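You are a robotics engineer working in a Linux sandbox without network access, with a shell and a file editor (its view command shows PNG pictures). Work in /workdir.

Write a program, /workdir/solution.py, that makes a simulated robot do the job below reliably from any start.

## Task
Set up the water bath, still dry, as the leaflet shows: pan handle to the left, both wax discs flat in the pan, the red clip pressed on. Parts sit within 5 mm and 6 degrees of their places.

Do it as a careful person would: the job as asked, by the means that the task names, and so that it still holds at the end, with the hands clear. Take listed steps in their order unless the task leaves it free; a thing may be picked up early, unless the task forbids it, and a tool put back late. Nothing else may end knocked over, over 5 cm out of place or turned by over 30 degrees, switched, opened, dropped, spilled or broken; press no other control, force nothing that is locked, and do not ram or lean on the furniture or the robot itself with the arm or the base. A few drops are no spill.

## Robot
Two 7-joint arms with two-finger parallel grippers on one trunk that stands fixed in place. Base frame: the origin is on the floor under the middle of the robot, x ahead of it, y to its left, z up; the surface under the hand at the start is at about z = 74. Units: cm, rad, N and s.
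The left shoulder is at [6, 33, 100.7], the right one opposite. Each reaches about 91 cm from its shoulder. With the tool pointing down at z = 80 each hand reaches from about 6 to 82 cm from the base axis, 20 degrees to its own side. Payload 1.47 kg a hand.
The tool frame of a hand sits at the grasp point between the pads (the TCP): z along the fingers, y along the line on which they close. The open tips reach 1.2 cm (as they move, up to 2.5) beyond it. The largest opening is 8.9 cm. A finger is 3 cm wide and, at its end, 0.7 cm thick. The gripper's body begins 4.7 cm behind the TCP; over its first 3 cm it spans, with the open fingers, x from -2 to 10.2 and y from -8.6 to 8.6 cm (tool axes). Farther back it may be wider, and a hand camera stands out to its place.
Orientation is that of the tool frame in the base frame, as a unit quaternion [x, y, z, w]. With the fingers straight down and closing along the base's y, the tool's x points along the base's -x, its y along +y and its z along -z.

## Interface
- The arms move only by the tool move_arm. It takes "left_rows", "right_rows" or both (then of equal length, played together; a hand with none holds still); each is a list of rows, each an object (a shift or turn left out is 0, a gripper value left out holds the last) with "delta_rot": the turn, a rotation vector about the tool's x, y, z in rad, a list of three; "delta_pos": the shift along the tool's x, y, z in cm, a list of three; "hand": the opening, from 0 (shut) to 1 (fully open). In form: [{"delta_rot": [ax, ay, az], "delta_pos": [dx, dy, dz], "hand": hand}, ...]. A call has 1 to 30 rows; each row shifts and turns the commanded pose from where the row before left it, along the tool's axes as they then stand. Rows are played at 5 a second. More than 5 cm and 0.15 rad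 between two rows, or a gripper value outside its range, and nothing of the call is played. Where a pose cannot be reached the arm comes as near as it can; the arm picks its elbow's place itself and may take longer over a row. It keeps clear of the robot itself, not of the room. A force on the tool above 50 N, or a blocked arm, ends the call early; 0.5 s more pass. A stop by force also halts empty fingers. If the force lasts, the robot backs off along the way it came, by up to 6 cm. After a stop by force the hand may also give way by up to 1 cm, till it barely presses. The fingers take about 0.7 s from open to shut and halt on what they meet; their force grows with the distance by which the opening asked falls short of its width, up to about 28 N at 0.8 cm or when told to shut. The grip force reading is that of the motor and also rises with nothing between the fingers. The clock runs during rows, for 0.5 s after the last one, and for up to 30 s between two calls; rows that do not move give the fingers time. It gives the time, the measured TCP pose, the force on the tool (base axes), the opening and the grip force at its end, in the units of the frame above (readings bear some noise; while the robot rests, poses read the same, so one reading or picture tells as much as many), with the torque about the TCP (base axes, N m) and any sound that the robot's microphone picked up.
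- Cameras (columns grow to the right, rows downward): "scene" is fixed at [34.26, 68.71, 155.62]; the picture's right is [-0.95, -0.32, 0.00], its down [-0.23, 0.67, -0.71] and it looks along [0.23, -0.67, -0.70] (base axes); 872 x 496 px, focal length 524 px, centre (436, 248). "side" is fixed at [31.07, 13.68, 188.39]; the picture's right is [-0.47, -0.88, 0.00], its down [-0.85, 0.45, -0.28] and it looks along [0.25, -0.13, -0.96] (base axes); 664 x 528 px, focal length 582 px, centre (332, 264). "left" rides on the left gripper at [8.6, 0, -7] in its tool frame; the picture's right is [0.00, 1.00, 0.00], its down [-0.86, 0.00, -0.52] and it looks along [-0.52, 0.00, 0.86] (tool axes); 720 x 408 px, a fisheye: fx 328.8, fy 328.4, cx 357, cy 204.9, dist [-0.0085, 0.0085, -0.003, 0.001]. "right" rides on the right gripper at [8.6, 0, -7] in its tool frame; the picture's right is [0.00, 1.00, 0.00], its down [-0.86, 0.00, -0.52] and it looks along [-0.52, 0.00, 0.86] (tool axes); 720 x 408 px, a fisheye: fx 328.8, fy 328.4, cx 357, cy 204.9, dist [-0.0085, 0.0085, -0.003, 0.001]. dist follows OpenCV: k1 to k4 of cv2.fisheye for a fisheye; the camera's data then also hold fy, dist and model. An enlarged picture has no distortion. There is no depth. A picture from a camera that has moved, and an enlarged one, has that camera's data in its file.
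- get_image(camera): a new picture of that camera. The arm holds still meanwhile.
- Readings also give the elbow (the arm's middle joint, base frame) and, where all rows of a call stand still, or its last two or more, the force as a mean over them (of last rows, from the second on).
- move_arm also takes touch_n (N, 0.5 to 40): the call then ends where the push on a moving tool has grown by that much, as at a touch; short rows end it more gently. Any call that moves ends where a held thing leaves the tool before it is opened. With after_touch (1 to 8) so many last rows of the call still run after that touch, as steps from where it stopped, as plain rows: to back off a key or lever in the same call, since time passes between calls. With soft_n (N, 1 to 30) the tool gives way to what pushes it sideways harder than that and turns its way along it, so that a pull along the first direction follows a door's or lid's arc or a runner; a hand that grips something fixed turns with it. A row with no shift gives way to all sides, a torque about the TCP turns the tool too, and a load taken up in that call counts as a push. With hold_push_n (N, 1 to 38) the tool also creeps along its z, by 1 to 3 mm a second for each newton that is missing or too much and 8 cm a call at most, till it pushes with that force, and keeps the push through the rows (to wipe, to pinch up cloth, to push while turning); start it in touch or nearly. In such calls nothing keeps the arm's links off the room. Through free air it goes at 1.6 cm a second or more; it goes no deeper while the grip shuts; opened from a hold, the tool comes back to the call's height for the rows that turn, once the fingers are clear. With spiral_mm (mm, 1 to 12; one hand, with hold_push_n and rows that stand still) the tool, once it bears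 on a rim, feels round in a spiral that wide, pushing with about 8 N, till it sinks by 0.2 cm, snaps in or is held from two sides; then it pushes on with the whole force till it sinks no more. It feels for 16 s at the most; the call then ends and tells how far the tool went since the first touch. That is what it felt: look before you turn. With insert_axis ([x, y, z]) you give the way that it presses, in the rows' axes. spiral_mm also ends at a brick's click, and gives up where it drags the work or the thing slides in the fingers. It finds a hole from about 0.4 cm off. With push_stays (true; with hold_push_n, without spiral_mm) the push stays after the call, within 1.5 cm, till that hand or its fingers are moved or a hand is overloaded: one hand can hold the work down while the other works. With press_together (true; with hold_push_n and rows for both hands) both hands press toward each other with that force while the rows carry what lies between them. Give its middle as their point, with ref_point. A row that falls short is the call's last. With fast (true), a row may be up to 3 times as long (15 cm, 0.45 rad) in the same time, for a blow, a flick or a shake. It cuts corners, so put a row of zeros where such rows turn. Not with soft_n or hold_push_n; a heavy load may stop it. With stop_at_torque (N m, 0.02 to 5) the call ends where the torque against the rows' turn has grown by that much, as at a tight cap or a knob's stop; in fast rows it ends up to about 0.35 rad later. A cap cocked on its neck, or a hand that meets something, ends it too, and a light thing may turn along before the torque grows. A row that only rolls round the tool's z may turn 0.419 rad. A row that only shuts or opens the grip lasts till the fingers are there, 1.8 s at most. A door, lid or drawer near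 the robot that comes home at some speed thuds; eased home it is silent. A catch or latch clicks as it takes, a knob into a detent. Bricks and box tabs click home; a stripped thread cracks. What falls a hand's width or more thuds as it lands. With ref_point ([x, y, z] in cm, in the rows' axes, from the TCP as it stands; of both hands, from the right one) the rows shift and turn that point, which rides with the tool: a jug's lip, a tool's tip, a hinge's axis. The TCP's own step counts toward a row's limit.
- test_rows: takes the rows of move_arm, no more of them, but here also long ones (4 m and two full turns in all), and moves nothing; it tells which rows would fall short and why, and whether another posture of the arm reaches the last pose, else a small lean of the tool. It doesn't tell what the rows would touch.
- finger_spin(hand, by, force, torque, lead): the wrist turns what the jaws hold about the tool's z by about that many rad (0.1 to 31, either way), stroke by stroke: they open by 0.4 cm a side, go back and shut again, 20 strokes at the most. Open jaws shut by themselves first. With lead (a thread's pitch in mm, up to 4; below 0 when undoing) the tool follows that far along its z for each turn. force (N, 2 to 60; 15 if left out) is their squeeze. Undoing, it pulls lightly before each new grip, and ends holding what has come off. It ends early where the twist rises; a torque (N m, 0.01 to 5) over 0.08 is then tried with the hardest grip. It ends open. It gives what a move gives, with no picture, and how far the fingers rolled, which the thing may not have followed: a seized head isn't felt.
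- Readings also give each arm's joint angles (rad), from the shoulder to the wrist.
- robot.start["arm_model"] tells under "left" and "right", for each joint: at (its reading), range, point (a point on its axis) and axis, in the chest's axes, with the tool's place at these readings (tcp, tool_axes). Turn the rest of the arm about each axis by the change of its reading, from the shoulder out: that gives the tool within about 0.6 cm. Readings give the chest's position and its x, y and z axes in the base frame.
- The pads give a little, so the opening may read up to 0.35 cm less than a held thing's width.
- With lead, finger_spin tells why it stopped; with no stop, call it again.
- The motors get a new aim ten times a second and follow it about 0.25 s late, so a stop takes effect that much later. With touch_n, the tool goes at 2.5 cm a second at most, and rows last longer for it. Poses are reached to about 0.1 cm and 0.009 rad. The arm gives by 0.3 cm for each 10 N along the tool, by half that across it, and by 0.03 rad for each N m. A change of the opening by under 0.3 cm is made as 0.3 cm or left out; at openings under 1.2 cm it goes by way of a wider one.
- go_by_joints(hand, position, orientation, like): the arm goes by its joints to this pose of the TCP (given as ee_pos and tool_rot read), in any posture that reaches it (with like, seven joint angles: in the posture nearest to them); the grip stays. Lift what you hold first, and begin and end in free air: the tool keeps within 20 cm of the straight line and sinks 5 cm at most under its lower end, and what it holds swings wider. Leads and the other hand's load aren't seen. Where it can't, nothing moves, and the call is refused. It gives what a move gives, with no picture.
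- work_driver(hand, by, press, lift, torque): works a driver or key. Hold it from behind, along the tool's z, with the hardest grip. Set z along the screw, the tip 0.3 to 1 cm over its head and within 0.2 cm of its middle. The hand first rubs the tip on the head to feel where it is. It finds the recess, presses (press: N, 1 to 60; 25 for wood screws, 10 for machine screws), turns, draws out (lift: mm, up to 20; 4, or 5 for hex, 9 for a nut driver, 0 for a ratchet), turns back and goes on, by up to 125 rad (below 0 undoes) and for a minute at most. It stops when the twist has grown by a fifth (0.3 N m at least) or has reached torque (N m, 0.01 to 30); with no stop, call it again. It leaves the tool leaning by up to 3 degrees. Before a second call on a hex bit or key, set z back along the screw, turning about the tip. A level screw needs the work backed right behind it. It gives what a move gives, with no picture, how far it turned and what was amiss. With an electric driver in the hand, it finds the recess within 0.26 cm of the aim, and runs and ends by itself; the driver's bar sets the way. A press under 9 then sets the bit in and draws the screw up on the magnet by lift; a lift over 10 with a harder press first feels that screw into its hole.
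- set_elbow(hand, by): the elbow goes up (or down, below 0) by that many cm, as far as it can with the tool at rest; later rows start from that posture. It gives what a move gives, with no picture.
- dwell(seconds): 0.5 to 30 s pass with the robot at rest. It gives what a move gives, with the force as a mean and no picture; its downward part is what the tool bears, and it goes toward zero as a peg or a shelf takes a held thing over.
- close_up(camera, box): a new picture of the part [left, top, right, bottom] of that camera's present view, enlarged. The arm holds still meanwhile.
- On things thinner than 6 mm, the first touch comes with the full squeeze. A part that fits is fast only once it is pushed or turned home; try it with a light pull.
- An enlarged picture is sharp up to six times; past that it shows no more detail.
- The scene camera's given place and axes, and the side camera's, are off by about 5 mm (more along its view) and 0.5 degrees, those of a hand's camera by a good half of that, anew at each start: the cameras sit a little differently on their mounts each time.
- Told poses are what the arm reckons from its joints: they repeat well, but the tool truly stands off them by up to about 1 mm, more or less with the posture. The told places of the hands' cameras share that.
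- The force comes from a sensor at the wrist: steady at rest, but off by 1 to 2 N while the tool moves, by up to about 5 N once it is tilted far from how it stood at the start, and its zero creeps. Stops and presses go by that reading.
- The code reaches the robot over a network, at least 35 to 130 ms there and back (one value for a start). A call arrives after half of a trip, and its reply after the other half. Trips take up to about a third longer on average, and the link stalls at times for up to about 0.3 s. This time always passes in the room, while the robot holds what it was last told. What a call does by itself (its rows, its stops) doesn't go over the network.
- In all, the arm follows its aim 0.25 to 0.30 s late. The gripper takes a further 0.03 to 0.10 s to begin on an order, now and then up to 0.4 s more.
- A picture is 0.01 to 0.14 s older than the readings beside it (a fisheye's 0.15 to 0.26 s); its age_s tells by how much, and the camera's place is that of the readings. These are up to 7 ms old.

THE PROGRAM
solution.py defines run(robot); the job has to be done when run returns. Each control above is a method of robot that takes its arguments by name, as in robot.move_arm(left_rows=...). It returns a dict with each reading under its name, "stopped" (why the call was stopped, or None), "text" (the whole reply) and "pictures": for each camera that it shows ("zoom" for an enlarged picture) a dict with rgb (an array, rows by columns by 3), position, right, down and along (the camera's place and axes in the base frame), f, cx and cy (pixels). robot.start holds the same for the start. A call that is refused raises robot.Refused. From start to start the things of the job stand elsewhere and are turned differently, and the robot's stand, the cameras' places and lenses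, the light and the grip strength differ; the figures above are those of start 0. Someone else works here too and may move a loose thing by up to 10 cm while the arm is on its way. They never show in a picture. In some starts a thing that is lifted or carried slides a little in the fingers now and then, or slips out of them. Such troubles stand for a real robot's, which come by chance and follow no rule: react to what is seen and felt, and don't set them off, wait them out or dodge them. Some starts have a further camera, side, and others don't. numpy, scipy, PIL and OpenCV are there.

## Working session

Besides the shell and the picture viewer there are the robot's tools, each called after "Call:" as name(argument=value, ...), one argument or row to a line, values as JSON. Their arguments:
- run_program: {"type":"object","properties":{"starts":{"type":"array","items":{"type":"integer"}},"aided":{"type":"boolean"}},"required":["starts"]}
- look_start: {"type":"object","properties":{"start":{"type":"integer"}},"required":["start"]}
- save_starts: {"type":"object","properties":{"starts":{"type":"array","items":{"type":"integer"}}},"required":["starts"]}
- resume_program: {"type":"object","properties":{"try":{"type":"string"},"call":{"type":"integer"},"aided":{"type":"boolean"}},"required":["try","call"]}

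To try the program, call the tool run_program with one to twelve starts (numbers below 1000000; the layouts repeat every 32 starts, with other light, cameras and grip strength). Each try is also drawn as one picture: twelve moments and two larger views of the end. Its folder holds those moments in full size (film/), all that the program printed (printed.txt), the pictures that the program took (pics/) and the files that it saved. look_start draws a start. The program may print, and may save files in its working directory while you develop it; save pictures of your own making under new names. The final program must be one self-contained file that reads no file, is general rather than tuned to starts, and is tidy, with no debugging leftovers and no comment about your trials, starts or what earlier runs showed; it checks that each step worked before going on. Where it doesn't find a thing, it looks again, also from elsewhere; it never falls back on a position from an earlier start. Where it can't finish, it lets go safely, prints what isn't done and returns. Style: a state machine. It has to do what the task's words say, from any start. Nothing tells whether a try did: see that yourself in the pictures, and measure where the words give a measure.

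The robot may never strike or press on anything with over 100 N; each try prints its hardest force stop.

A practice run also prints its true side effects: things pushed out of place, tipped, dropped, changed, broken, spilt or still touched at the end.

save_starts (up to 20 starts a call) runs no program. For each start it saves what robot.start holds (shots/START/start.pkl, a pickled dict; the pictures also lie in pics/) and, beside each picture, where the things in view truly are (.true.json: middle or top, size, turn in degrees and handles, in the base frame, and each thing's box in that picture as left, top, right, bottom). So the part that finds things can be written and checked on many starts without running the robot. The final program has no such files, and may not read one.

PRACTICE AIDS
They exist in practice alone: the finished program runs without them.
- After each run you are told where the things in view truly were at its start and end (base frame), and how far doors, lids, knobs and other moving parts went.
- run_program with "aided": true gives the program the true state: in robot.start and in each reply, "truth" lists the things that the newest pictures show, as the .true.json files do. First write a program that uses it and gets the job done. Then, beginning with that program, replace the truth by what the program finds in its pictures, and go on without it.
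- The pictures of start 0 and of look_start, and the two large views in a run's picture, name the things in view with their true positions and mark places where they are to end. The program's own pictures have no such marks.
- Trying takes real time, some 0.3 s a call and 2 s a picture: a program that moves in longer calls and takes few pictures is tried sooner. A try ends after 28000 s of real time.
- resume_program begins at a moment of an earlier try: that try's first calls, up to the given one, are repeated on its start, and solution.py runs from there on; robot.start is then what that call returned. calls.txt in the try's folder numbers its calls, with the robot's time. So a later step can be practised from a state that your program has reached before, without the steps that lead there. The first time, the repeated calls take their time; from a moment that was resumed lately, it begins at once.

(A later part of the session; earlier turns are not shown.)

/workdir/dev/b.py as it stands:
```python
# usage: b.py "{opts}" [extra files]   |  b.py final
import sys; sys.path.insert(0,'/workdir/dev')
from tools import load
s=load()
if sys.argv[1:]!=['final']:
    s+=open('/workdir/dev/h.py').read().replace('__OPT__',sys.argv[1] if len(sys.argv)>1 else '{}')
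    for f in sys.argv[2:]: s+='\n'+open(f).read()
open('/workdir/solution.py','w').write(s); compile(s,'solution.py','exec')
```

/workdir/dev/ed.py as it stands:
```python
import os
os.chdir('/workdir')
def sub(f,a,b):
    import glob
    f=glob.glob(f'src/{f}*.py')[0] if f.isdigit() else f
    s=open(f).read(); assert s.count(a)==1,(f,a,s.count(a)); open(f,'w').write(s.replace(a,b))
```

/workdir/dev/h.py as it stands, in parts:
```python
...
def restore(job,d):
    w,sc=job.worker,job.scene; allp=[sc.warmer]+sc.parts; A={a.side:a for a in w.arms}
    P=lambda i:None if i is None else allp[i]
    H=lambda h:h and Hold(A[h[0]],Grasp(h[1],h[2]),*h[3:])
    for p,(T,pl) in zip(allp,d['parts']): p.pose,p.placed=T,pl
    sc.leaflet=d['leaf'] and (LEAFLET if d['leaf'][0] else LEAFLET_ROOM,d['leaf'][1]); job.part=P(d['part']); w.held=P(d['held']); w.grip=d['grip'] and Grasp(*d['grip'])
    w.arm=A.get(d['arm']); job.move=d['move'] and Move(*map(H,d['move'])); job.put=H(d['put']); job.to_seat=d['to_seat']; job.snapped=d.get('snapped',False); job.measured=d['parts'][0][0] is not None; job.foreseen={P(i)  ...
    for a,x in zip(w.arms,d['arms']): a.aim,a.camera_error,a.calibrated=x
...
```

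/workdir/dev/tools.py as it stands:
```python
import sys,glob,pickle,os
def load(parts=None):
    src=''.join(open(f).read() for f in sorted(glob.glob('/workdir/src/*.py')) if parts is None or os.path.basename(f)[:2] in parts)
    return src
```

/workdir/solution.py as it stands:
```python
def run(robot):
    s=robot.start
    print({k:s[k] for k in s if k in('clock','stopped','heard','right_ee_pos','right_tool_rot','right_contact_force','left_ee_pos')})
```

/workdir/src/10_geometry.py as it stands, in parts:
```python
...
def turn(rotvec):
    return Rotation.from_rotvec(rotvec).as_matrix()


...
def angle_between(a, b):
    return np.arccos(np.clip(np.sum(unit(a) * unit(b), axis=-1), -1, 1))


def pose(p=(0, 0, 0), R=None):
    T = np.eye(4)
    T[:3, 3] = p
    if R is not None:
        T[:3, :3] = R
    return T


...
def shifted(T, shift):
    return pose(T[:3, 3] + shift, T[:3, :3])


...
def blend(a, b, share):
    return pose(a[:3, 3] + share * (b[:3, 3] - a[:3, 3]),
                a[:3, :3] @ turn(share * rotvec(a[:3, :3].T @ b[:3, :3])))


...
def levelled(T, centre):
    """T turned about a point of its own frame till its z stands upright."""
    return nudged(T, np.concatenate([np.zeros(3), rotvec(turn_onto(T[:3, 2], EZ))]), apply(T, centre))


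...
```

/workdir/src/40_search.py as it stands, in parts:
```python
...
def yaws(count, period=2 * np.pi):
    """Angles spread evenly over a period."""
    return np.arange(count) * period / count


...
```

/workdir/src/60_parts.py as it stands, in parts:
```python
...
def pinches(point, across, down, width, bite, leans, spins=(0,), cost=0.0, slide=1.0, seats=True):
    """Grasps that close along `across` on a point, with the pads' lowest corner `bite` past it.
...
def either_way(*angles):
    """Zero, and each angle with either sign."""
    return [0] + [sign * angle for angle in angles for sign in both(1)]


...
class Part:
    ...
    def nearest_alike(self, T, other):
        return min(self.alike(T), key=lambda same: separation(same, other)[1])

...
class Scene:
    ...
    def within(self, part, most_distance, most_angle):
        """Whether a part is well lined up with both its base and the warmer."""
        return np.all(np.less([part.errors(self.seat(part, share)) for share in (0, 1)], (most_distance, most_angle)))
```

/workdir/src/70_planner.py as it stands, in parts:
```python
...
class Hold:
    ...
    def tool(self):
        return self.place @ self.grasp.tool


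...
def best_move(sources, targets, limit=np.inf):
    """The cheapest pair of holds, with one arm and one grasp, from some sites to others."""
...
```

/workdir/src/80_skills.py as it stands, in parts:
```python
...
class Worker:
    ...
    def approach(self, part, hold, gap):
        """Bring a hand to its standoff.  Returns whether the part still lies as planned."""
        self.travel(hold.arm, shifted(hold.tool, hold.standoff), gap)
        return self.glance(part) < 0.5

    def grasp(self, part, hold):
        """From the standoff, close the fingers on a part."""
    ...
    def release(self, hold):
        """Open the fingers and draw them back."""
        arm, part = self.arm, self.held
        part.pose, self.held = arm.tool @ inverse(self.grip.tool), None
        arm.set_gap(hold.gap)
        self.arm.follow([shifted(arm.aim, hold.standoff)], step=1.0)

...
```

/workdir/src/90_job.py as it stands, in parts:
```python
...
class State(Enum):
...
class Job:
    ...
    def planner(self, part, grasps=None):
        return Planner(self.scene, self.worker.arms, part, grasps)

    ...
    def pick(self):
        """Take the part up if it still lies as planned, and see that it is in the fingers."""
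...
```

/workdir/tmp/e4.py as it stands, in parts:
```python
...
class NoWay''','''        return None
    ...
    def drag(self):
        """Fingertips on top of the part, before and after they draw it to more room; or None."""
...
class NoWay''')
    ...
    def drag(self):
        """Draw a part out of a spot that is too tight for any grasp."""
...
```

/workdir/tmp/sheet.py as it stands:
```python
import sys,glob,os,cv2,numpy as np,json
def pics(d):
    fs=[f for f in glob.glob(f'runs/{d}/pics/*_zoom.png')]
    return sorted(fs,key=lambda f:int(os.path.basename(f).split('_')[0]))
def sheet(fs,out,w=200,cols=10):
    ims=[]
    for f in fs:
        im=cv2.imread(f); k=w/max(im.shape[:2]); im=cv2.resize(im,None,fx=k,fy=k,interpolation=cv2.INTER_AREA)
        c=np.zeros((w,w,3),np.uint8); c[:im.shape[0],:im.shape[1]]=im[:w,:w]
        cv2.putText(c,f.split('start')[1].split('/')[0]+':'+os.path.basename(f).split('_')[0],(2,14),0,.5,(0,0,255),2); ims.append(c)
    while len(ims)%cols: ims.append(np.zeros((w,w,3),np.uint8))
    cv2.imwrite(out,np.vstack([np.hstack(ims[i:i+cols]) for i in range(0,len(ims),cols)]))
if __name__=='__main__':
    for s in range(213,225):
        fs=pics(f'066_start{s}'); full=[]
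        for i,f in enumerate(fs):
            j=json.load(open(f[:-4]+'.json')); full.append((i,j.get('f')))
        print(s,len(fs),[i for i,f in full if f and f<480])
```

```bash
cd /workdir && python3 - <<'E'
import sys; sys.path.insert(0,'tmp')
from sheet import *
a=pics('069_start238'); n=lambda f:int(os.path.basename(f).split('_')[0])
keep=[431,434,477,481,520,523,566,569,611,614,652,655,694,698,734,738,777,780,796,799,809,812,892,895,937,940]
sheet([f for f in a if n(f) in keep],'tmp/m1.png',w=180,cols=9)
E
sed -n '731,757p' runs/069_start238/calls.txt | tr '\n' ';'; grep -n "def pinches" -A3 src/60_parts.py >/dev/null; grep -n "def hand_shape" -B22 -A22 src/20_shapes.py
```

```text
731 1290.4 s close_up;732 1294.1 s move_arm;733 1299.3 s move_arm;734 1301.7 s move_arm;735 1303.5 s move_arm;736 1304.5 s move_arm;737 1305.5 s dwell;738 1308.0 s move_arm;739 1311.8 s move_arm;740 1312.9 s dwell;741 1312.9 s close_up;742 1315.0 s move_arm;743 1316.1 s dwell;744 1316.1 s close_up;745 1319.9 s move_arm;746 1324.1 s move_arm;747 1326.4 s move_arm;748 1328.2 s move_arm;749 1329.3 s move_arm;750 1330.4 s dwell;751 1333.1 s move_arm;752 1335.8 s move_arm;753 1336.8 s dwell;754 1336.9 s close_up;755 1338.9 s move_arm;756 1340.0 s dwell;757 1340.1 s close_up;96-    pivot = (y + 2.6, tip - 6.05)
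97-    inner_pivot = (y + 1.09, tip - 4.58)
98-    swing = unit(np.subtract(pivot, (3.5, -9.09)))
99-    knuckle = pivot + 1.6 * swing[::-1] * [1, -1] - 0.5 * swing
100-    return [slab([(1.57, 3.99), (1.57, 0.37), (1.46, 0.11), (1.2, 0)], 0.2, 0.69),
101-            slab([(1.545, 3.86), (1.545, 0.33), (1.3, 0.09)], 0.01, 0.2),
102-            slab([(0.73, 4.2), (0.73, 1.38), (0.63, 1.01), (0.37, 0.75), (0, 0.65)], 0.69, 1.4),
103-            link([inner_pivot, (2, -7.59)], 0.6, 1.32, "outline"),
104-            link([inner_pivot, pivot], 0.68, 0.9, "none"),
105-            link([pivot, knuckle, (4.5, -9.09)], 0.7, 0.7, "none")]
106-
107-
108-@lru_cache(maxsize=None)
109-def _hand_shape(gap, whole):
110-    return Shape(finger_solids(gap, 1) + finger_solids(gap, -1) + [HAND_BODY] + WRIST * whole, 0.15)
111-
112-
113-def fingers_shape(gap):
114-    """What the hand's own camera can see of it."""
115-    return _hand_shape(round(float(gap), 2), False)
116-
117-
118:def hand_shape(gap):
119-    """All that must keep clear of things."""
120-    return _hand_shape(round(float(gap), 1), True)
121-
```

View /workdir/tmp/m1.png

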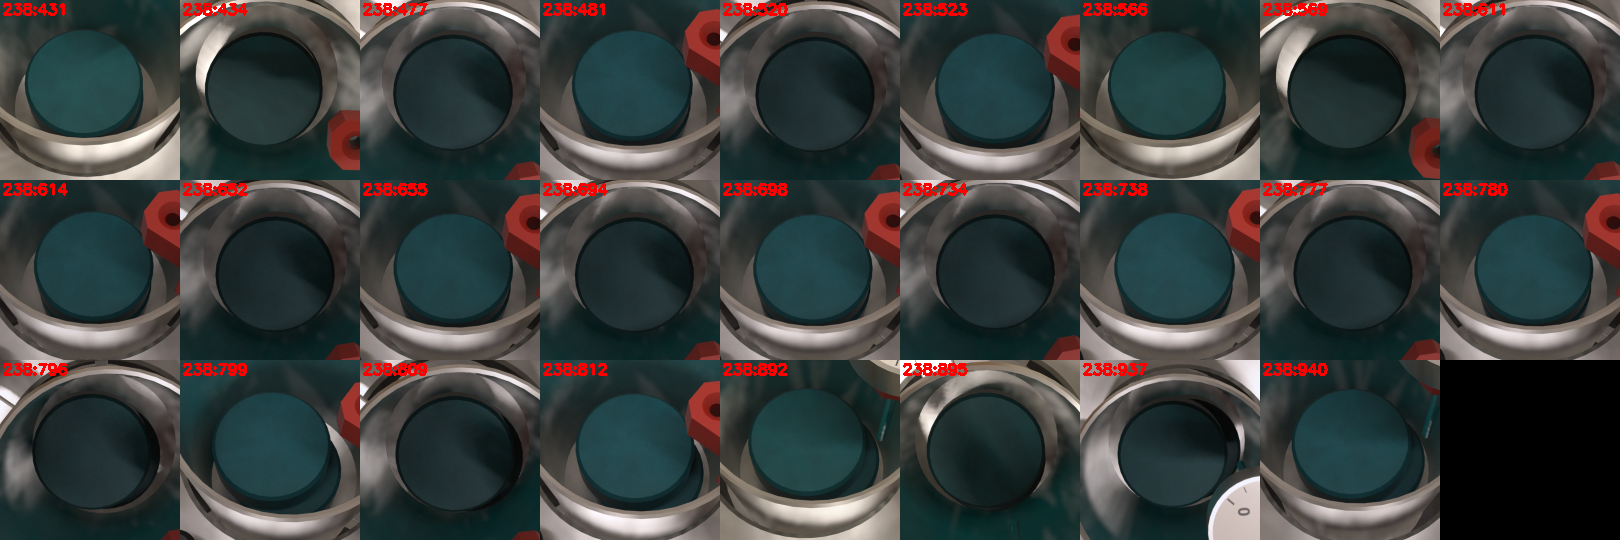

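```bash
cd /workdir && python3 - <<'E'
import sys; sys.path.insert(0,'dev')
from ed import sub
sub('60','''        if not part.follows:
            axis = shifted(self.warmer.pose, (base[2, 3] - self.board_level) * EZ)
            base = blend(levelled(part.base.nearest_alike(base, axis), np.zeros(3)), axis, share)
''','''        if not part.follows:
            base = shifted(self.warmer.pose, (base - self.warmer.pose)[:3, 3] * [1 - share, 1 - share, 1])
''')
sub('60','''        """Where a part belongs.  Unless it follows its base, it is lined up a `share` of the way
        from that to the warmer."""''','''        """Where a part belongs.  Unless it follows its base, it is turned like the warmer, and
        centred a `share` of the way from its base to that."""''')
sub('60','''PAN_GRASPS = (''','''KNOB_GRASPS = pinches((0, 6.9, 2.72), EX, -EZ, 1.56, 1.1, either_way(10, 20, 30, 45), yaws(2), slide=0)
PAN_GRASPS = (''')
sub('90','''    CENTRE = auto()
''','''    CENTRE = auto()
    TURN = auto()
''')
sub('90','''            if not all(scene.within(part, *limits) for part in (scene.discs if self.part is upper else [self.part])):
''','''            if self.part is scene.collar and built_on and not scene.within(self.part, np.inf, WANTED[1]):
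                return State.TURN
            if not all(scene.within(part, *limits) for part in (scene.discs if self.part is upper else [self.part])):
''')
sub('90','''    def nudge(self):
''','''    def turn(self):
        """Take the collar by a knob and turn it about the pan, without lifting it."""
        worker, collar = self.worker, self.part
        seat = collar.nearest_alike(self.scene.seat(collar), collar.pose)
        move = self.planner(collar, KNOB_GRASPS).drag(pose(collar.pose[:3, 3], seat[:3, :3]))
        collar.adjustments += 1 if move else MOST_ADJUSTMENTS
        if move is None:
            return State.CHOOSE
        move.pick.grasp.cost += 0.3
        if worker.approach(collar, move.pick, move.pick.gap):
            worker.grasp(collar, move.pick)
            worker.arm.move([move.put.tool], step=0.2, turn_step=0.03, touch_n=FIRM_TOUCH)
            worker.release(move.put)
        return State.REVIEW

    def nudge(self):
''')
sub('70','''    def hold_in_place(self):
        """A hold on the part that leaves it where it is, or None."""
        sites = self.sites([self.part.pose], self.now, 1.0)
        move = best_move(sites, sites)
        return move and move.pick
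''','''    def drag(self, place):
        """A move to a place close by, without a lift; or None."""
        return best_move(self.sites([self.part.pose], self.now, 1.0), self.sites([place], self.now, 1.0))

    def hold_in_place(self):
        """A hold on the part that leaves it where it is, or None."""
        move = self.drag(self.part.pose)
        return move and move.pick
''')
sub('00','ADJUST, CENTRE and NUDGE put right what sits a little off.  Any trouble leads to RECOVER and\na new SURVEY.  FINISH','ADJUST, CENTRE, TURN and NUDGE put right what sits a little off.  Any trouble leads to RECOVER\nand a new SURVEY.  FINISH')
E
ls runs/070_start238/s*.pkl | tail -22 | tr '\n' ' '; grep -n -E "NUDGE|PRESS|REVIEW" runs/070_start238/dev.txt; cat dev/x_sag.py | head -30
```

```text
runs/070_start238/s406_CHECK.pkl runs/070_start238/s406_CHOOSE.pkl runs/070_start238/s413_PICK.pkl runs/070_start238/s413_PLAN.pkl runs/070_start238/s423_CARRY.pkl runs/070_start238/s429_ALIGN.pkl runs/070_start238/s437_PLACE.pkl runs/070_start238/s441_CHECK.pkl runs/070_start238/s447_PRESS.pkl runs/070_start238/s464_REVIEW.pkl runs/070_start238/s490_CHECK.pkl runs/070_start238/s490_CHOOSE.pkl runs/070_start238/s496_PICK.pkl runs/070_start238/s496_PLAN.pkl runs/070_start238/s506_CARRY.pkl runs/070_start238/s512_ALIGN.pkl runs/070_start238/s520_PLACE.pkl runs/070_start238/s526_CHECK.pkl runs/070_start238/s533_CHOOSE.pkl runs/070_start238/s533_REVIEW.pkl runs/070_start238/s560_CHOOSE.pkl runs/070_start238/s560_FINISH.pkl 5:#37 t62 w65 cpu16 REVIEW 
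102:#271 t509 w595 cpu70 REVIEW lower wax disc
146:#375 t697 w798 cpu94 NUDGE upper wax disc
152:#392 t731 w836 cpu95 NUDGE upper wax disc
176:#447 t833 w977 cpu102 PRESS clip
179:#464 t856 w1026 cpu102 REVIEW clip
204:#533 t970 w1166 cpu110 REVIEW thermometer
def experiment(job):
    w,sc=job.worker,job.scene; arm=w.arms[1]; r=ROBOT.dwell(seconds=.5)
    for a in w.arms: a.reading=r; a.aim=a.tool
    T=arm.tool; w.arm=arm; sc.collar.placed=False; sc.clip.pose=None
    best=min(((abs(np.linalg.norm((T[:3,3]-way*(T[2,3]-78.2)/way[2])[:2]-[62,-16])-5.85),way) for way in (-T[:3,2],unit(EZ-T[2,1]*T[:3,1]))),key=lambda x:x[0])
    standoff=best[1]*(T[2,3]-78.2)/best[1][2]; tool=shifted(T,-standoff)
    place=pose((62,-16,sc.board_level)); g=Grasp(inverse(place)@tool,3.49)
    w.held,w.grip,w.source=sc.collar,g,Hold(arm,g,place,5.1,standoff,0)
    print('gap',arm.gap,'standoff',standoff,best[0]); w.free_hand(); print('held',w.held,'gap',arm.gap,arm.tool[:3,3])
    job.troubles=2; sc.collar.picks=2; sc.clip.picks=1; job.run(State.SURVEY)
```

```bash
cd /workdir && python3 dev/b.py "{}" && cat > dev/t14.py <<'E'
import sys,os,glob,pickle,time; os.chdir('/workdir/tmp'); sys.path.insert(0,'/workdir')
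from solution import *
import solution as S
class R: pass
seen=set()
for d in sorted(glob.glob('/workdir/runs/0[56][56789]_start*')):
    fs=sorted(glob.glob(d+'/s*_REVIEW.pkl'),key=lambda f:int(os.path.basename(f)[1:].split('_')[0]))
    if len(fs)<3: continue
    dd=pickle.load(open(fs[-1],'rb')); key=tuple((dd['parts'][0][0][:2,3]/5+.3).round())
    if key in seen: continue
    seen.add(key); r=R(); r.start=dd['start']; job=Job(r); restore(job,dd); sc=job.scene; out=[]
    P=sc.collar.pose
    for therm in (0,1):
        keep=sc.thermometer.pose
        if not therm: sc.thermometer.pose=None
        for a in (-20,-8,8,20):
            sc.collar.pose=P@pose(R=turn(a*DEG*EZ)); m=job.planner(sc.collar,KNOB_GRASPS).drag(P)
            out.append(f'{m.pick.arm.side[0]}{m.cost:.1f}/{angle_between(m.pick.tool[:3,2],-EZ)/DEG:.0f}' if m else 'NONE')
        sc.thermometer.pose=keep
    print(dd['parts'][0][0][:2,3].round(),out)
E
python3 dev/t14.py
```

```text
[63. -7.] ['l0.0/0', 'l0.0/0', 'l0.0/0', 'l0.0/0', 'l0.0/0', 'l0.0/0', 'l0.0/0', 'l0.0/0']
[63.  3.] ['l0.0/0', 'l0.0/0', 'l0.0/0', 'l0.0/0', 'l0.0/0', 'l0.0/0', 'l0.0/0', 'l0.0/0']
[68. 13.] ['l0.0/0', 'l0.0/0', 'l0.0/0', 'l0.0/0', 'l0.0/0', 'l0.0/0', 'l0.0/0', 'l0.2/0']
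[63. -2.] ['l0.0/0', 'l0.0/0', 'l0.0/0', 'l0.0/0', 'l0.0/0', 'l0.0/0', 'l0.0/0', 'l0.3/0']
[68. -2.] ['l0.0/0', 'l0.0/0', 'l0.0/0', 'r0.0/0', 'l0.1/0', 'l0.0/0', 'l0.0/0', 'r0.0/0']
[63.  8.] ['l0.0/0', 'l0.0/0', 'l0.0/0', 'l0.0/0', 'l0.0/0', 'l0.0/0', 'l0.0/0', 'l0.0/0']
[63. 13.] ['l0.0/0', 'l0.0/0', 'l0.0/0', 'l0.0/0', 'l0.0/0', 'l0.0/0', 'l0.0/0', 'l0.2/0']
[68.  8.] ['l0.0/0', 'l0.0/0', 'l0.0/0', 'l0.0/0', 'l0.0/0', 'l0.0/0', 'l0.0/0', 'l0.1/0']
[68. -7.] ['r0.0/0', 'r0.0/0', 'r0.0/0', 'r0.0/0', 'r0.0/0', 'r0.0/0', 'r0.0/0', 'r0.0/0']
[68.  3.] ['l0.0/0', 'l0.0/0', 'l0.0/0', 'l0.0/0', 'l0.0/0', 'l0.0/0', 'l0.0/0', 'l0.1/0']
```

```bash
cd /workdir && cat > dev/x_aim.py <<'E'
def setup(job):
    r=ROBOT.dwell(seconds=.5)
    for a in job.worker.arms: a.reading=r; a.aim=a.tool
    job.worker.arm=job.worker.arms[1]
E
python3 dev/b.py "dict(resume='/workdir/runs/070_start238/s464_REVIEW.pkl')" dev/x_aim.py
```

```text
(no output)
```

Call:
resume_program(
  try="069_start238",
  call=372,
)

```text
start 238: the program ran to its end; ended at 1140 s after 253 calls; force stops 0; side effects: none; picture: runs/075_start238/film.png
truly, at the start (base frame, cm): enamel pot middle [69.5, 31.5, 78.3], turned 0.0 degrees; trivet middle [45.9, 29.6, 76.1], turned 106.0 degrees; steam collar middle [69.3, -33.9, 76.7], turned -155.0 degrees; melting pan middle [52.5, -22.2, 80.4], turned -90.0 degrees; wax disc middle [45.2, 18.3, 75.8], turned 159.0 degrees; wax disc middle [63.0, 17.5, 76.1], turned -90.0 degrees; dial thermometer middle [53.1, -8.5, 77.2], turned 12.0 degrees; thermometer clip middle [61.4, -9.9, 76.4], turned -110.0 degrees; wax warmer middle [62.4, 3.0, 78.2], turned -90.0 degrees; yellow work board middle [62.0, 3.0, 76.9], turned -90.0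 degrees
truly, at the end (base frame, cm): enamel pot middle [63.0, 2.8, 84.1], turned 90.0 degrees; steam collar middle [63.1, 2.8, 87.8], turned -90.0 degrees; melting pan middle [63.2, 7.8, 88.2], turned -93.0 degrees; wax disc middle [62.9, 3.0, 85.9], turned 10.0 degrees; wax disc middle [62.9, 2.9, 84.3], turned 163.0 degrees; dial thermometer middle [62.8, 0.1, 91.7], turned 70.0 degrees; thermometer clip middle [62.8, -0.8, 92.8], turned -94.0 degrees
turn: the fingers met something on their way to the collar
turn: the fingers met something on their way to the collar
The water bath is set up.
```

```bash
cd /workdir && cut -c1-190 runs/075_start238/dev.txt | head -90
```

```text
#465 t707 w1 cpu0 REVIEW clip
  #472 inspect collar 0.71 [0.72 0.71] 317 d [ 0.07 -0.15  0.01 -0.   -0.    3.8 ] at [63.11  2.85 86.44] tilt 0.0 hd 93.6
  #479 inspect pan 0.77 [0.76 0.77] 831 d [ 0.01 -0.09  0.02  0.   -0.   -1.44] at [63.07  2.85 83.26] tilt 0.0 hd -91.3
  #485 inspect upper wax disc 0.77 [0.77 0.77] 226 d [-0.    0.04  0.2   0.    0.    0.  ] at [63.08  2.95 85.21] tilt 0.0 hd 30.0
  #491 inspect clip 0.85 [0.86 0.85] 408 d [ 0.   -0.01 -0.03 -0.    0.   -0.79] at [62.99 -0.84 91.88] tilt 0.0 hd -92.0
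#491 t740 w33 cpu5 CHOOSE clip
#491 t740 w33 cpu5 TURN collar
   #499 move_arm stop: stopped in row 14 (left hand): touch [] [-0.6  0.5  1. ]
  !! Lost('the fingers met something on their way to the collar') [(array([ 0.45,  0.4 ,  0.12,  1.52, -0.05,  1.22,  0.65]), array([56.23,  2.41, 96.52]))]
#500 t758 w51 cpu5 RECOVER collar
#501 t759 w52 cpu5 SURVEY collar
  leaf True cal [(np.True_, array([-0.15,  0.  ,  0.13, -0.01,  0.07,  0.07])), (np.True_, array([ 0.16,  0.25, -0.09,  0.11,  0.3 ,  0.43]))] []
#520 t786 w76 cpu8 REVIEW collar
  #528 inspect collar 0.72 [0.73 0.71] 320 d [ 0.02 -0.04 -0.02 -0.    0.    0.19] at [63.14  2.81 86.42] tilt 0.0 hd 93.8
  #535 inspect pan 0.79 [0.79 0.8 ] 823 d [ 0.   -0.02 -0.07 -0.    0.   -0.04] at [63.07  2.83 83.19] tilt 0.0 hd -91.3
  #541 inspect upper wax disc 0.8 [0.8 0.8] 228 d [ 0.01  0.01 -0.02 -0.    0.   -0.  ] at [63.08  2.95 85.19] tilt 0.0 hd 30.0
  #547 inspect clip 0.85 [0.85 0.85] 404 d [ 0.01 -0.01  0.02 -0.   -0.   -0.71] at [62.99 -0.86 91.85] tilt 0.0 hd -92.0
#547 t823 w108 cpu12 CHOOSE collar
#547 t823 w108 cpu12 TURN collar
   #554 move_arm stop: stopped in row 13 (left hand): touch [] [-0.8  0.5  0.7]
  !! Lost('the fingers met something on their way to the collar') [(array([0.42, 0.6 , 0.12, 1.19, 0.03, 1.5 , 0.58]), array([57.57,  2.44, 96.62]))]
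#555 t840 w124 cpu12 RECOVER collar
#556 t842 w125 cpu12 SURVEY collar
  leaf True cal [(np.True_, array([-0.15,  0.  ,  0.13, -0.01,  0.07,  0.07])), (np.True_, array([ 0.17,  0.25, -0.09,  0.1 ,  0.3 ,  0.43]))] []
#575 t867 w148 cpu15 REVIEW collar
  #582 inspect collar 0.82 [0.82 0.83] 335 d [ -0.05   0.01   0.03  -0.    -0.   -14.18] at [63.09  2.83 86.45] tilt 0.0 hd 79.6
  #589 inspect pan 0.79 [0.79 0.8 ] 825 d [ 0.01  0.01  0.03  0.   -0.    0.01] at [63.08  2.84 83.21] tilt 0.0 hd -91.3
  #596 inspect upper wax disc 0.81 [0.8  0.82] 227 d [ 0.   -0.    0.01  0.    0.   -0.  ] at [63.09  2.95 85.2 ] tilt 0.0 hd 30.0
  #603 inspect clip 0.86 [0.85 0.86] 411 d [ 0.02 -0.02 -0.04 -0.   -0.   -0.74] at [63.01 -0.86 91.82] tilt 0.0 hd -92.0
#603 t908 w189 cpu22 CHOOSE collar
#603 t908 w189 cpu22 TURN collar
  #608 glance collar 0.89 [0.89] 85 d [-0.06  0.05 -0.    0.   -0.    0.  ] at [63.03  2.88 86.45] tilt 0.0 hd 79.6
#615 t932 w218 cpu22 REVIEW collar
  #622 inspect collar 0.87 [0.88 0.86] 313 d [-0.05 -0.05 -0.02 -0.24 -0.13  0.21] at [63.02  2.75 86.42] tilt 0.0 hd 90.1
  #628 inspect pan 0.68 [0.62 0.73] 848 d [-0.11 -0.01 -0.17 -0.    0.   -0.02] at [62.96  2.83 83.04] tilt 0.0 hd -91.3
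  #634 inspect upper wax disc 0.75 [0.75 0.76] 245 d [-0.03  0.1   0.09 -0.   -0.    0.  ] at [63.05  3.05 85.29] tilt 0.0 hd 30.0
  #640 inspect clip 0.87 [0.87 0.87] 431 d [ 0.08  0.1   0.2   0.   -0.   -0.4 ] at [62.96 -0.74 91.89] tilt 0.0 hd -91.7
#640 t983 w277 cpu40 CHOOSE collar
#640 t983 w277 cpu40 CHECK thermometer
  #647 inspect thermometer 0.72 [0.69 0.75] 367 d [ 0.02 -0.    0.13 -0.77 -0.16 -0.05] at [ 53.43 -11.78  77.32] tilt 90.2 hd -168.8
#647 t1001 w291 cpu41 PLAN thermometer
  plan True 1.7 r w3.78 g5.4 c0.2 sl38 at[ 54.01 -12.56  78.71] cam91 -> r w3.78 g4.5 c0.7 sl55 at[63.31 -1.32 95.97] cam-77
#647 t1001 w291 cpu42 PICK thermometer
  #651 glance thermometer 0.79 [0.79] 172 d [ 0.02 -0.04 -0.   -0.   -0.    0.08] at [ 53.45 -11.82  77.32] tilt 90.2 hd -168.7
   #654 move_arm stop: stopped in row 7 (right hand): touch [] [ 0.1 -0.7  0.4]
  #658 measure_grip thermometer 0.87 [0.87] 158 d [ 0.06 -0.01 -0.25  0.04  0.19 -0.05] at [ 55.43 -14.93  81.92] tilt 90.0 hd -167.9
#658 t1020 w311 cpu42 CARRY thermometer
  #661 measure_grip thermometer 0.91 [0.91] 152 d [ 0.02  0.02 -0.02  0.06 -0.04 -0.09] at [ 62.93   0.09 103.21] tilt 0.1 hd 103.5
  #663 glance clip 0.83 [0.83] 173 d [ 0.05 -0.06  0.   -0.    0.   -0.  ] at [63.01 -0.8  91.89] tilt 0.0 hd -91.7
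#664 t1031 w326 cpu43 ALIGN thermometer
  #671 watch thermometer 0.74 [0.78 0.69] 295 d [-0.09  0.03  0.02 -0.05 -0.08 -0.  ] [array([ 63.,  19., 108.]), array([ 54.,  16., 120.])]
  #671 watch clip 0.71 [0.74 0.68] 421 d [-0.12  0.04 -0.04  0.    0.   -0.41] 
#674 t1056 w360 cpu44 PLACE thermometer
   #677 move_arm stop: stopped in row 6 (right hand): touch [] [-0.1  1.3  1. ]
#680 t1074 w396 cpu44 CHECK thermometer
  #687 inspect thermometer 0.9 [0.93 0.88] 210 d [-0.1  -0.06  0.01 -0.11 -0.13 -0.  ] at [62.81  0.03 95.06] tilt 0.0 hd -47.2
  err [ 0.04 -0.12  0.01] [0.12 0.  ]
#687 t1089 w408 cpu45 CHOOSE thermometer
#687 t1089 w408 cpu45 REVIEW thermometer
  #694 inspect collar 0.82 [0.8  0.83] 323 d [ 0.08 -0.04  0.02 -0.    0.   -0.09] at [63.1   2.71 86.44] tilt 0.0 hd 90.0
  #701 inspect pan 0.8 [0.81 0.79] 787 d [ 0.    0.01  0.13  0.    0.   -1.74] at [62.96  2.84 83.17] tilt 0.0 hd -93.1
  #707 inspect upper wax disc 0.8 [0.76 0.85] 237 d [-0.06 -0.11 -0.06  0.    0.   -0.  ] at [62.99  2.94 85.23] tilt 0.0 hd 30.0
  #714 inspect thermometer 0.9 [0.92 0.88] 209 d [-0.    0.02  0.04 -0.   -0.   -0.  ] at [62.81  0.02 95.06] tilt 0.0 hd -93.1
#714 t1132 w447 cpu50 CHOOSE thermometer
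#714 t1132 w447 cpu50 FINISH thermometer
  * FINAL pot:0.01/0.2 tri:0.13/0.4 col:0.22/0.0 pan:0.16/3.0 low:0.20/0.0 upp:0.07/0.0 cli:0.00/0.0 the:0.02/0.0
end #717 t1140 w452
```

```bash
cd /workdir && sed -n 60,176p src/30_edges.py
```

```text
def visible_edges(shape, T, view, others=()):
    """Indices of the edge samples of a shape at pose T that show in a view."""
    index = facing_edges(shape, apply(inverse(T), view.eye))
    return index[view.sees(apply(T, shape.edges[index, :3]), others)]


def project_edges(edges, T, view):
    """Points, pixels, the edges' normals in the picture, and depths."""
    points = apply(T, edges[:, :3])
    pixels, depth = view.project(points)
    ahead = view.project(points + 0.01 * edges[:, 3:6] @ T[:3, :3].T)[0]
    along = unit(ahead - pixels)
    return points, pixels, along[:, ::-1] * [-1, 1], depth


def find_steps(view, pixels, normals, reach):
    """Steps of colour along each normal: their offsets in pixels and weights from 0 to 1."""
    offsets = np.arange(-reach - 2, reach + 3)
    along = normals[:, ::-1] * [1, -1]
    line = pixels[:, None] + offsets[None, :, None] * normals[:, None]
    profile = sum(sample(view.smooth, line + k * along[:, None]) for k in (-3, -1.5, 0, 1.5, 3)) / 5
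    rise = profile[:, 2:] - profile[:, :-2]
    slope = np.linalg.norm(rise, axis=2)
    contrast = np.linalg.norm(rise[:, 1:-1] / (profile[:, 2:-2] + 25), axis=2)
    before, here, after = slope[:, :-2], slope[:, 1:-1], slope[:, 2:]
    peak = (here > before) & (here >= after)
    where = offsets[2:-2] + 0.5 * (before - after) / np.minimum(before - 2 * here + after, -1e-6)
    weight = np.where(peak, contrast ** 2 / (contrast ** 2 + 0.09 ** 2), 0)
    return np.where(peak, where, 0), weight


def pixel_rates(view, points, normals, depth, about):
    """How far each edge moves along its normal for a shift and a turn about a point."""
    flat = (view.project(points)[0] - view.centre) / view.f
    local = np.column_stack([normals, -np.sum(normals * flat, axis=1)]) * (view.f / depth)[:, None]
    rate = local @ view.camera[:3, :3].T
    return np.hstack([rate, np.cross(points - about, rate)])


def match(where, weight, shift, sigma):
    """For each sample, the miss to the steps near it and how much to trust that."""
    miss = where - shift[:, None]
    near = weight * np.exp(-0.5 * (miss / sigma[:, None]) ** 2)
    total = near.sum(axis=1)
    return (near * miss).sum(axis=1) / (total + 1e-9), total / (total + 0.15), near.max(axis=1)


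# Stiffnesses that tie a fit to its start: against shifts along x, y, z, then turns about them.
FREE = np.diag([1, 1, 1, 5, 5, 5.0])
LEVEL = np.diag([1, 1, 1, 1e8, 1e8, 5.0])
SLIDING = np.diag([1, 1, 1e6, 1e8, 1e8, 5.0])
UNTURNED = np.diag([1, 1, 1, 1e9, 1e9, 1e9])
SHIFTING = np.diag([1, 1, 1e6, 1e9, 1e9, 1e9])
IN_FINGERS = np.diag([1, 100, 1, 300, 5, 300.0])
ON_MOUNT = np.diag([10, 10, 10, 2e4, 2e4, 2e4])


@dataclass
class Fit:
    """A pose, and the share of its `count` visible edge samples that all views, and each, bear out."""
    pose: np.ndarray
    score: float = 0.0
    count: int = 0
    scores: list = field(default_factory=list)


def fit_shape(shape, start, views, others=(), blur=(0.4, 0.2, 0.1, 0.05, 0.03), hold=None):
    """Move a shape from `start` till its edges lie on those of the views.  `blur` lists the
    shrinking search widths in cm; `hold` is a 6 x 6 stiffness that ties the pose to `start`."""
    T = start
    about = apply(start, shape.centre)
    hold = FREE if hold is None else hold
    for width in blur:
        batches = []
        for view in views:
            index = visible_edges(shape, T, view, others)
            if len(index) >= 5:
                points, pixels, normals, depth = project_edges(shape.edges[index], T, view)
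                sigma = np.maximum(width * view.f / depth, 0.9)
                steps = find_steps(view, pixels, normals, int(min(3 * sigma.max() + 1, 70)))
                batches.append((pixel_rates(view, points, normals, depth, about), sigma, *steps))
        if not batches:
            return Fit(T)
        moved = T @ inverse(start)
        gone = np.concatenate([apply(moved, about) - about, rotvec(moved[:3, :3])])
        step = np.zeros(6)
        for _ in range(7):
            normal, right = hold.astype(float), -hold @ (gone + step)
            for rates, sigma, where, weight in batches:
                miss, trust, _ = match(where, weight, rates @ step, sigma)
                weighted = rates.T * (0.25 * trust / sigma ** 2)
                normal, right = normal + weighted @ rates, right + weighted @ miss
            step = step + 1.4 * np.linalg.solve(normal, right)
        T = nudged(T, step, about)
    return rate_shape(shape, T, views, others)


def rate_shape(shape, T, views, others=(), width=0.04):
    """The share of a shape's visible edges that the views bear out."""
    fit, total = Fit(T), 0.0
    for view in views:
        index = visible_edges(shape, T, view, others)
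        if len(index) < 5:
            fit.scores.append(np.nan)
            continue
        _, pixels, normals, depth = project_edges(shape.edges[index], T, view)
        sigma = np.maximum(width * view.f / depth, 1.0)
        steps = find_steps(view, pixels, normals, int(min(3 * sigma.max() + 1, 70)))
        support = match(*steps, np.zeros(len(index)), sigma)[2]
        fit.scores.append(support.mean())
        fit.count += len(index)
        total += support.sum()
    fit.score = total / max(fit.count, 1)
    return fit
```

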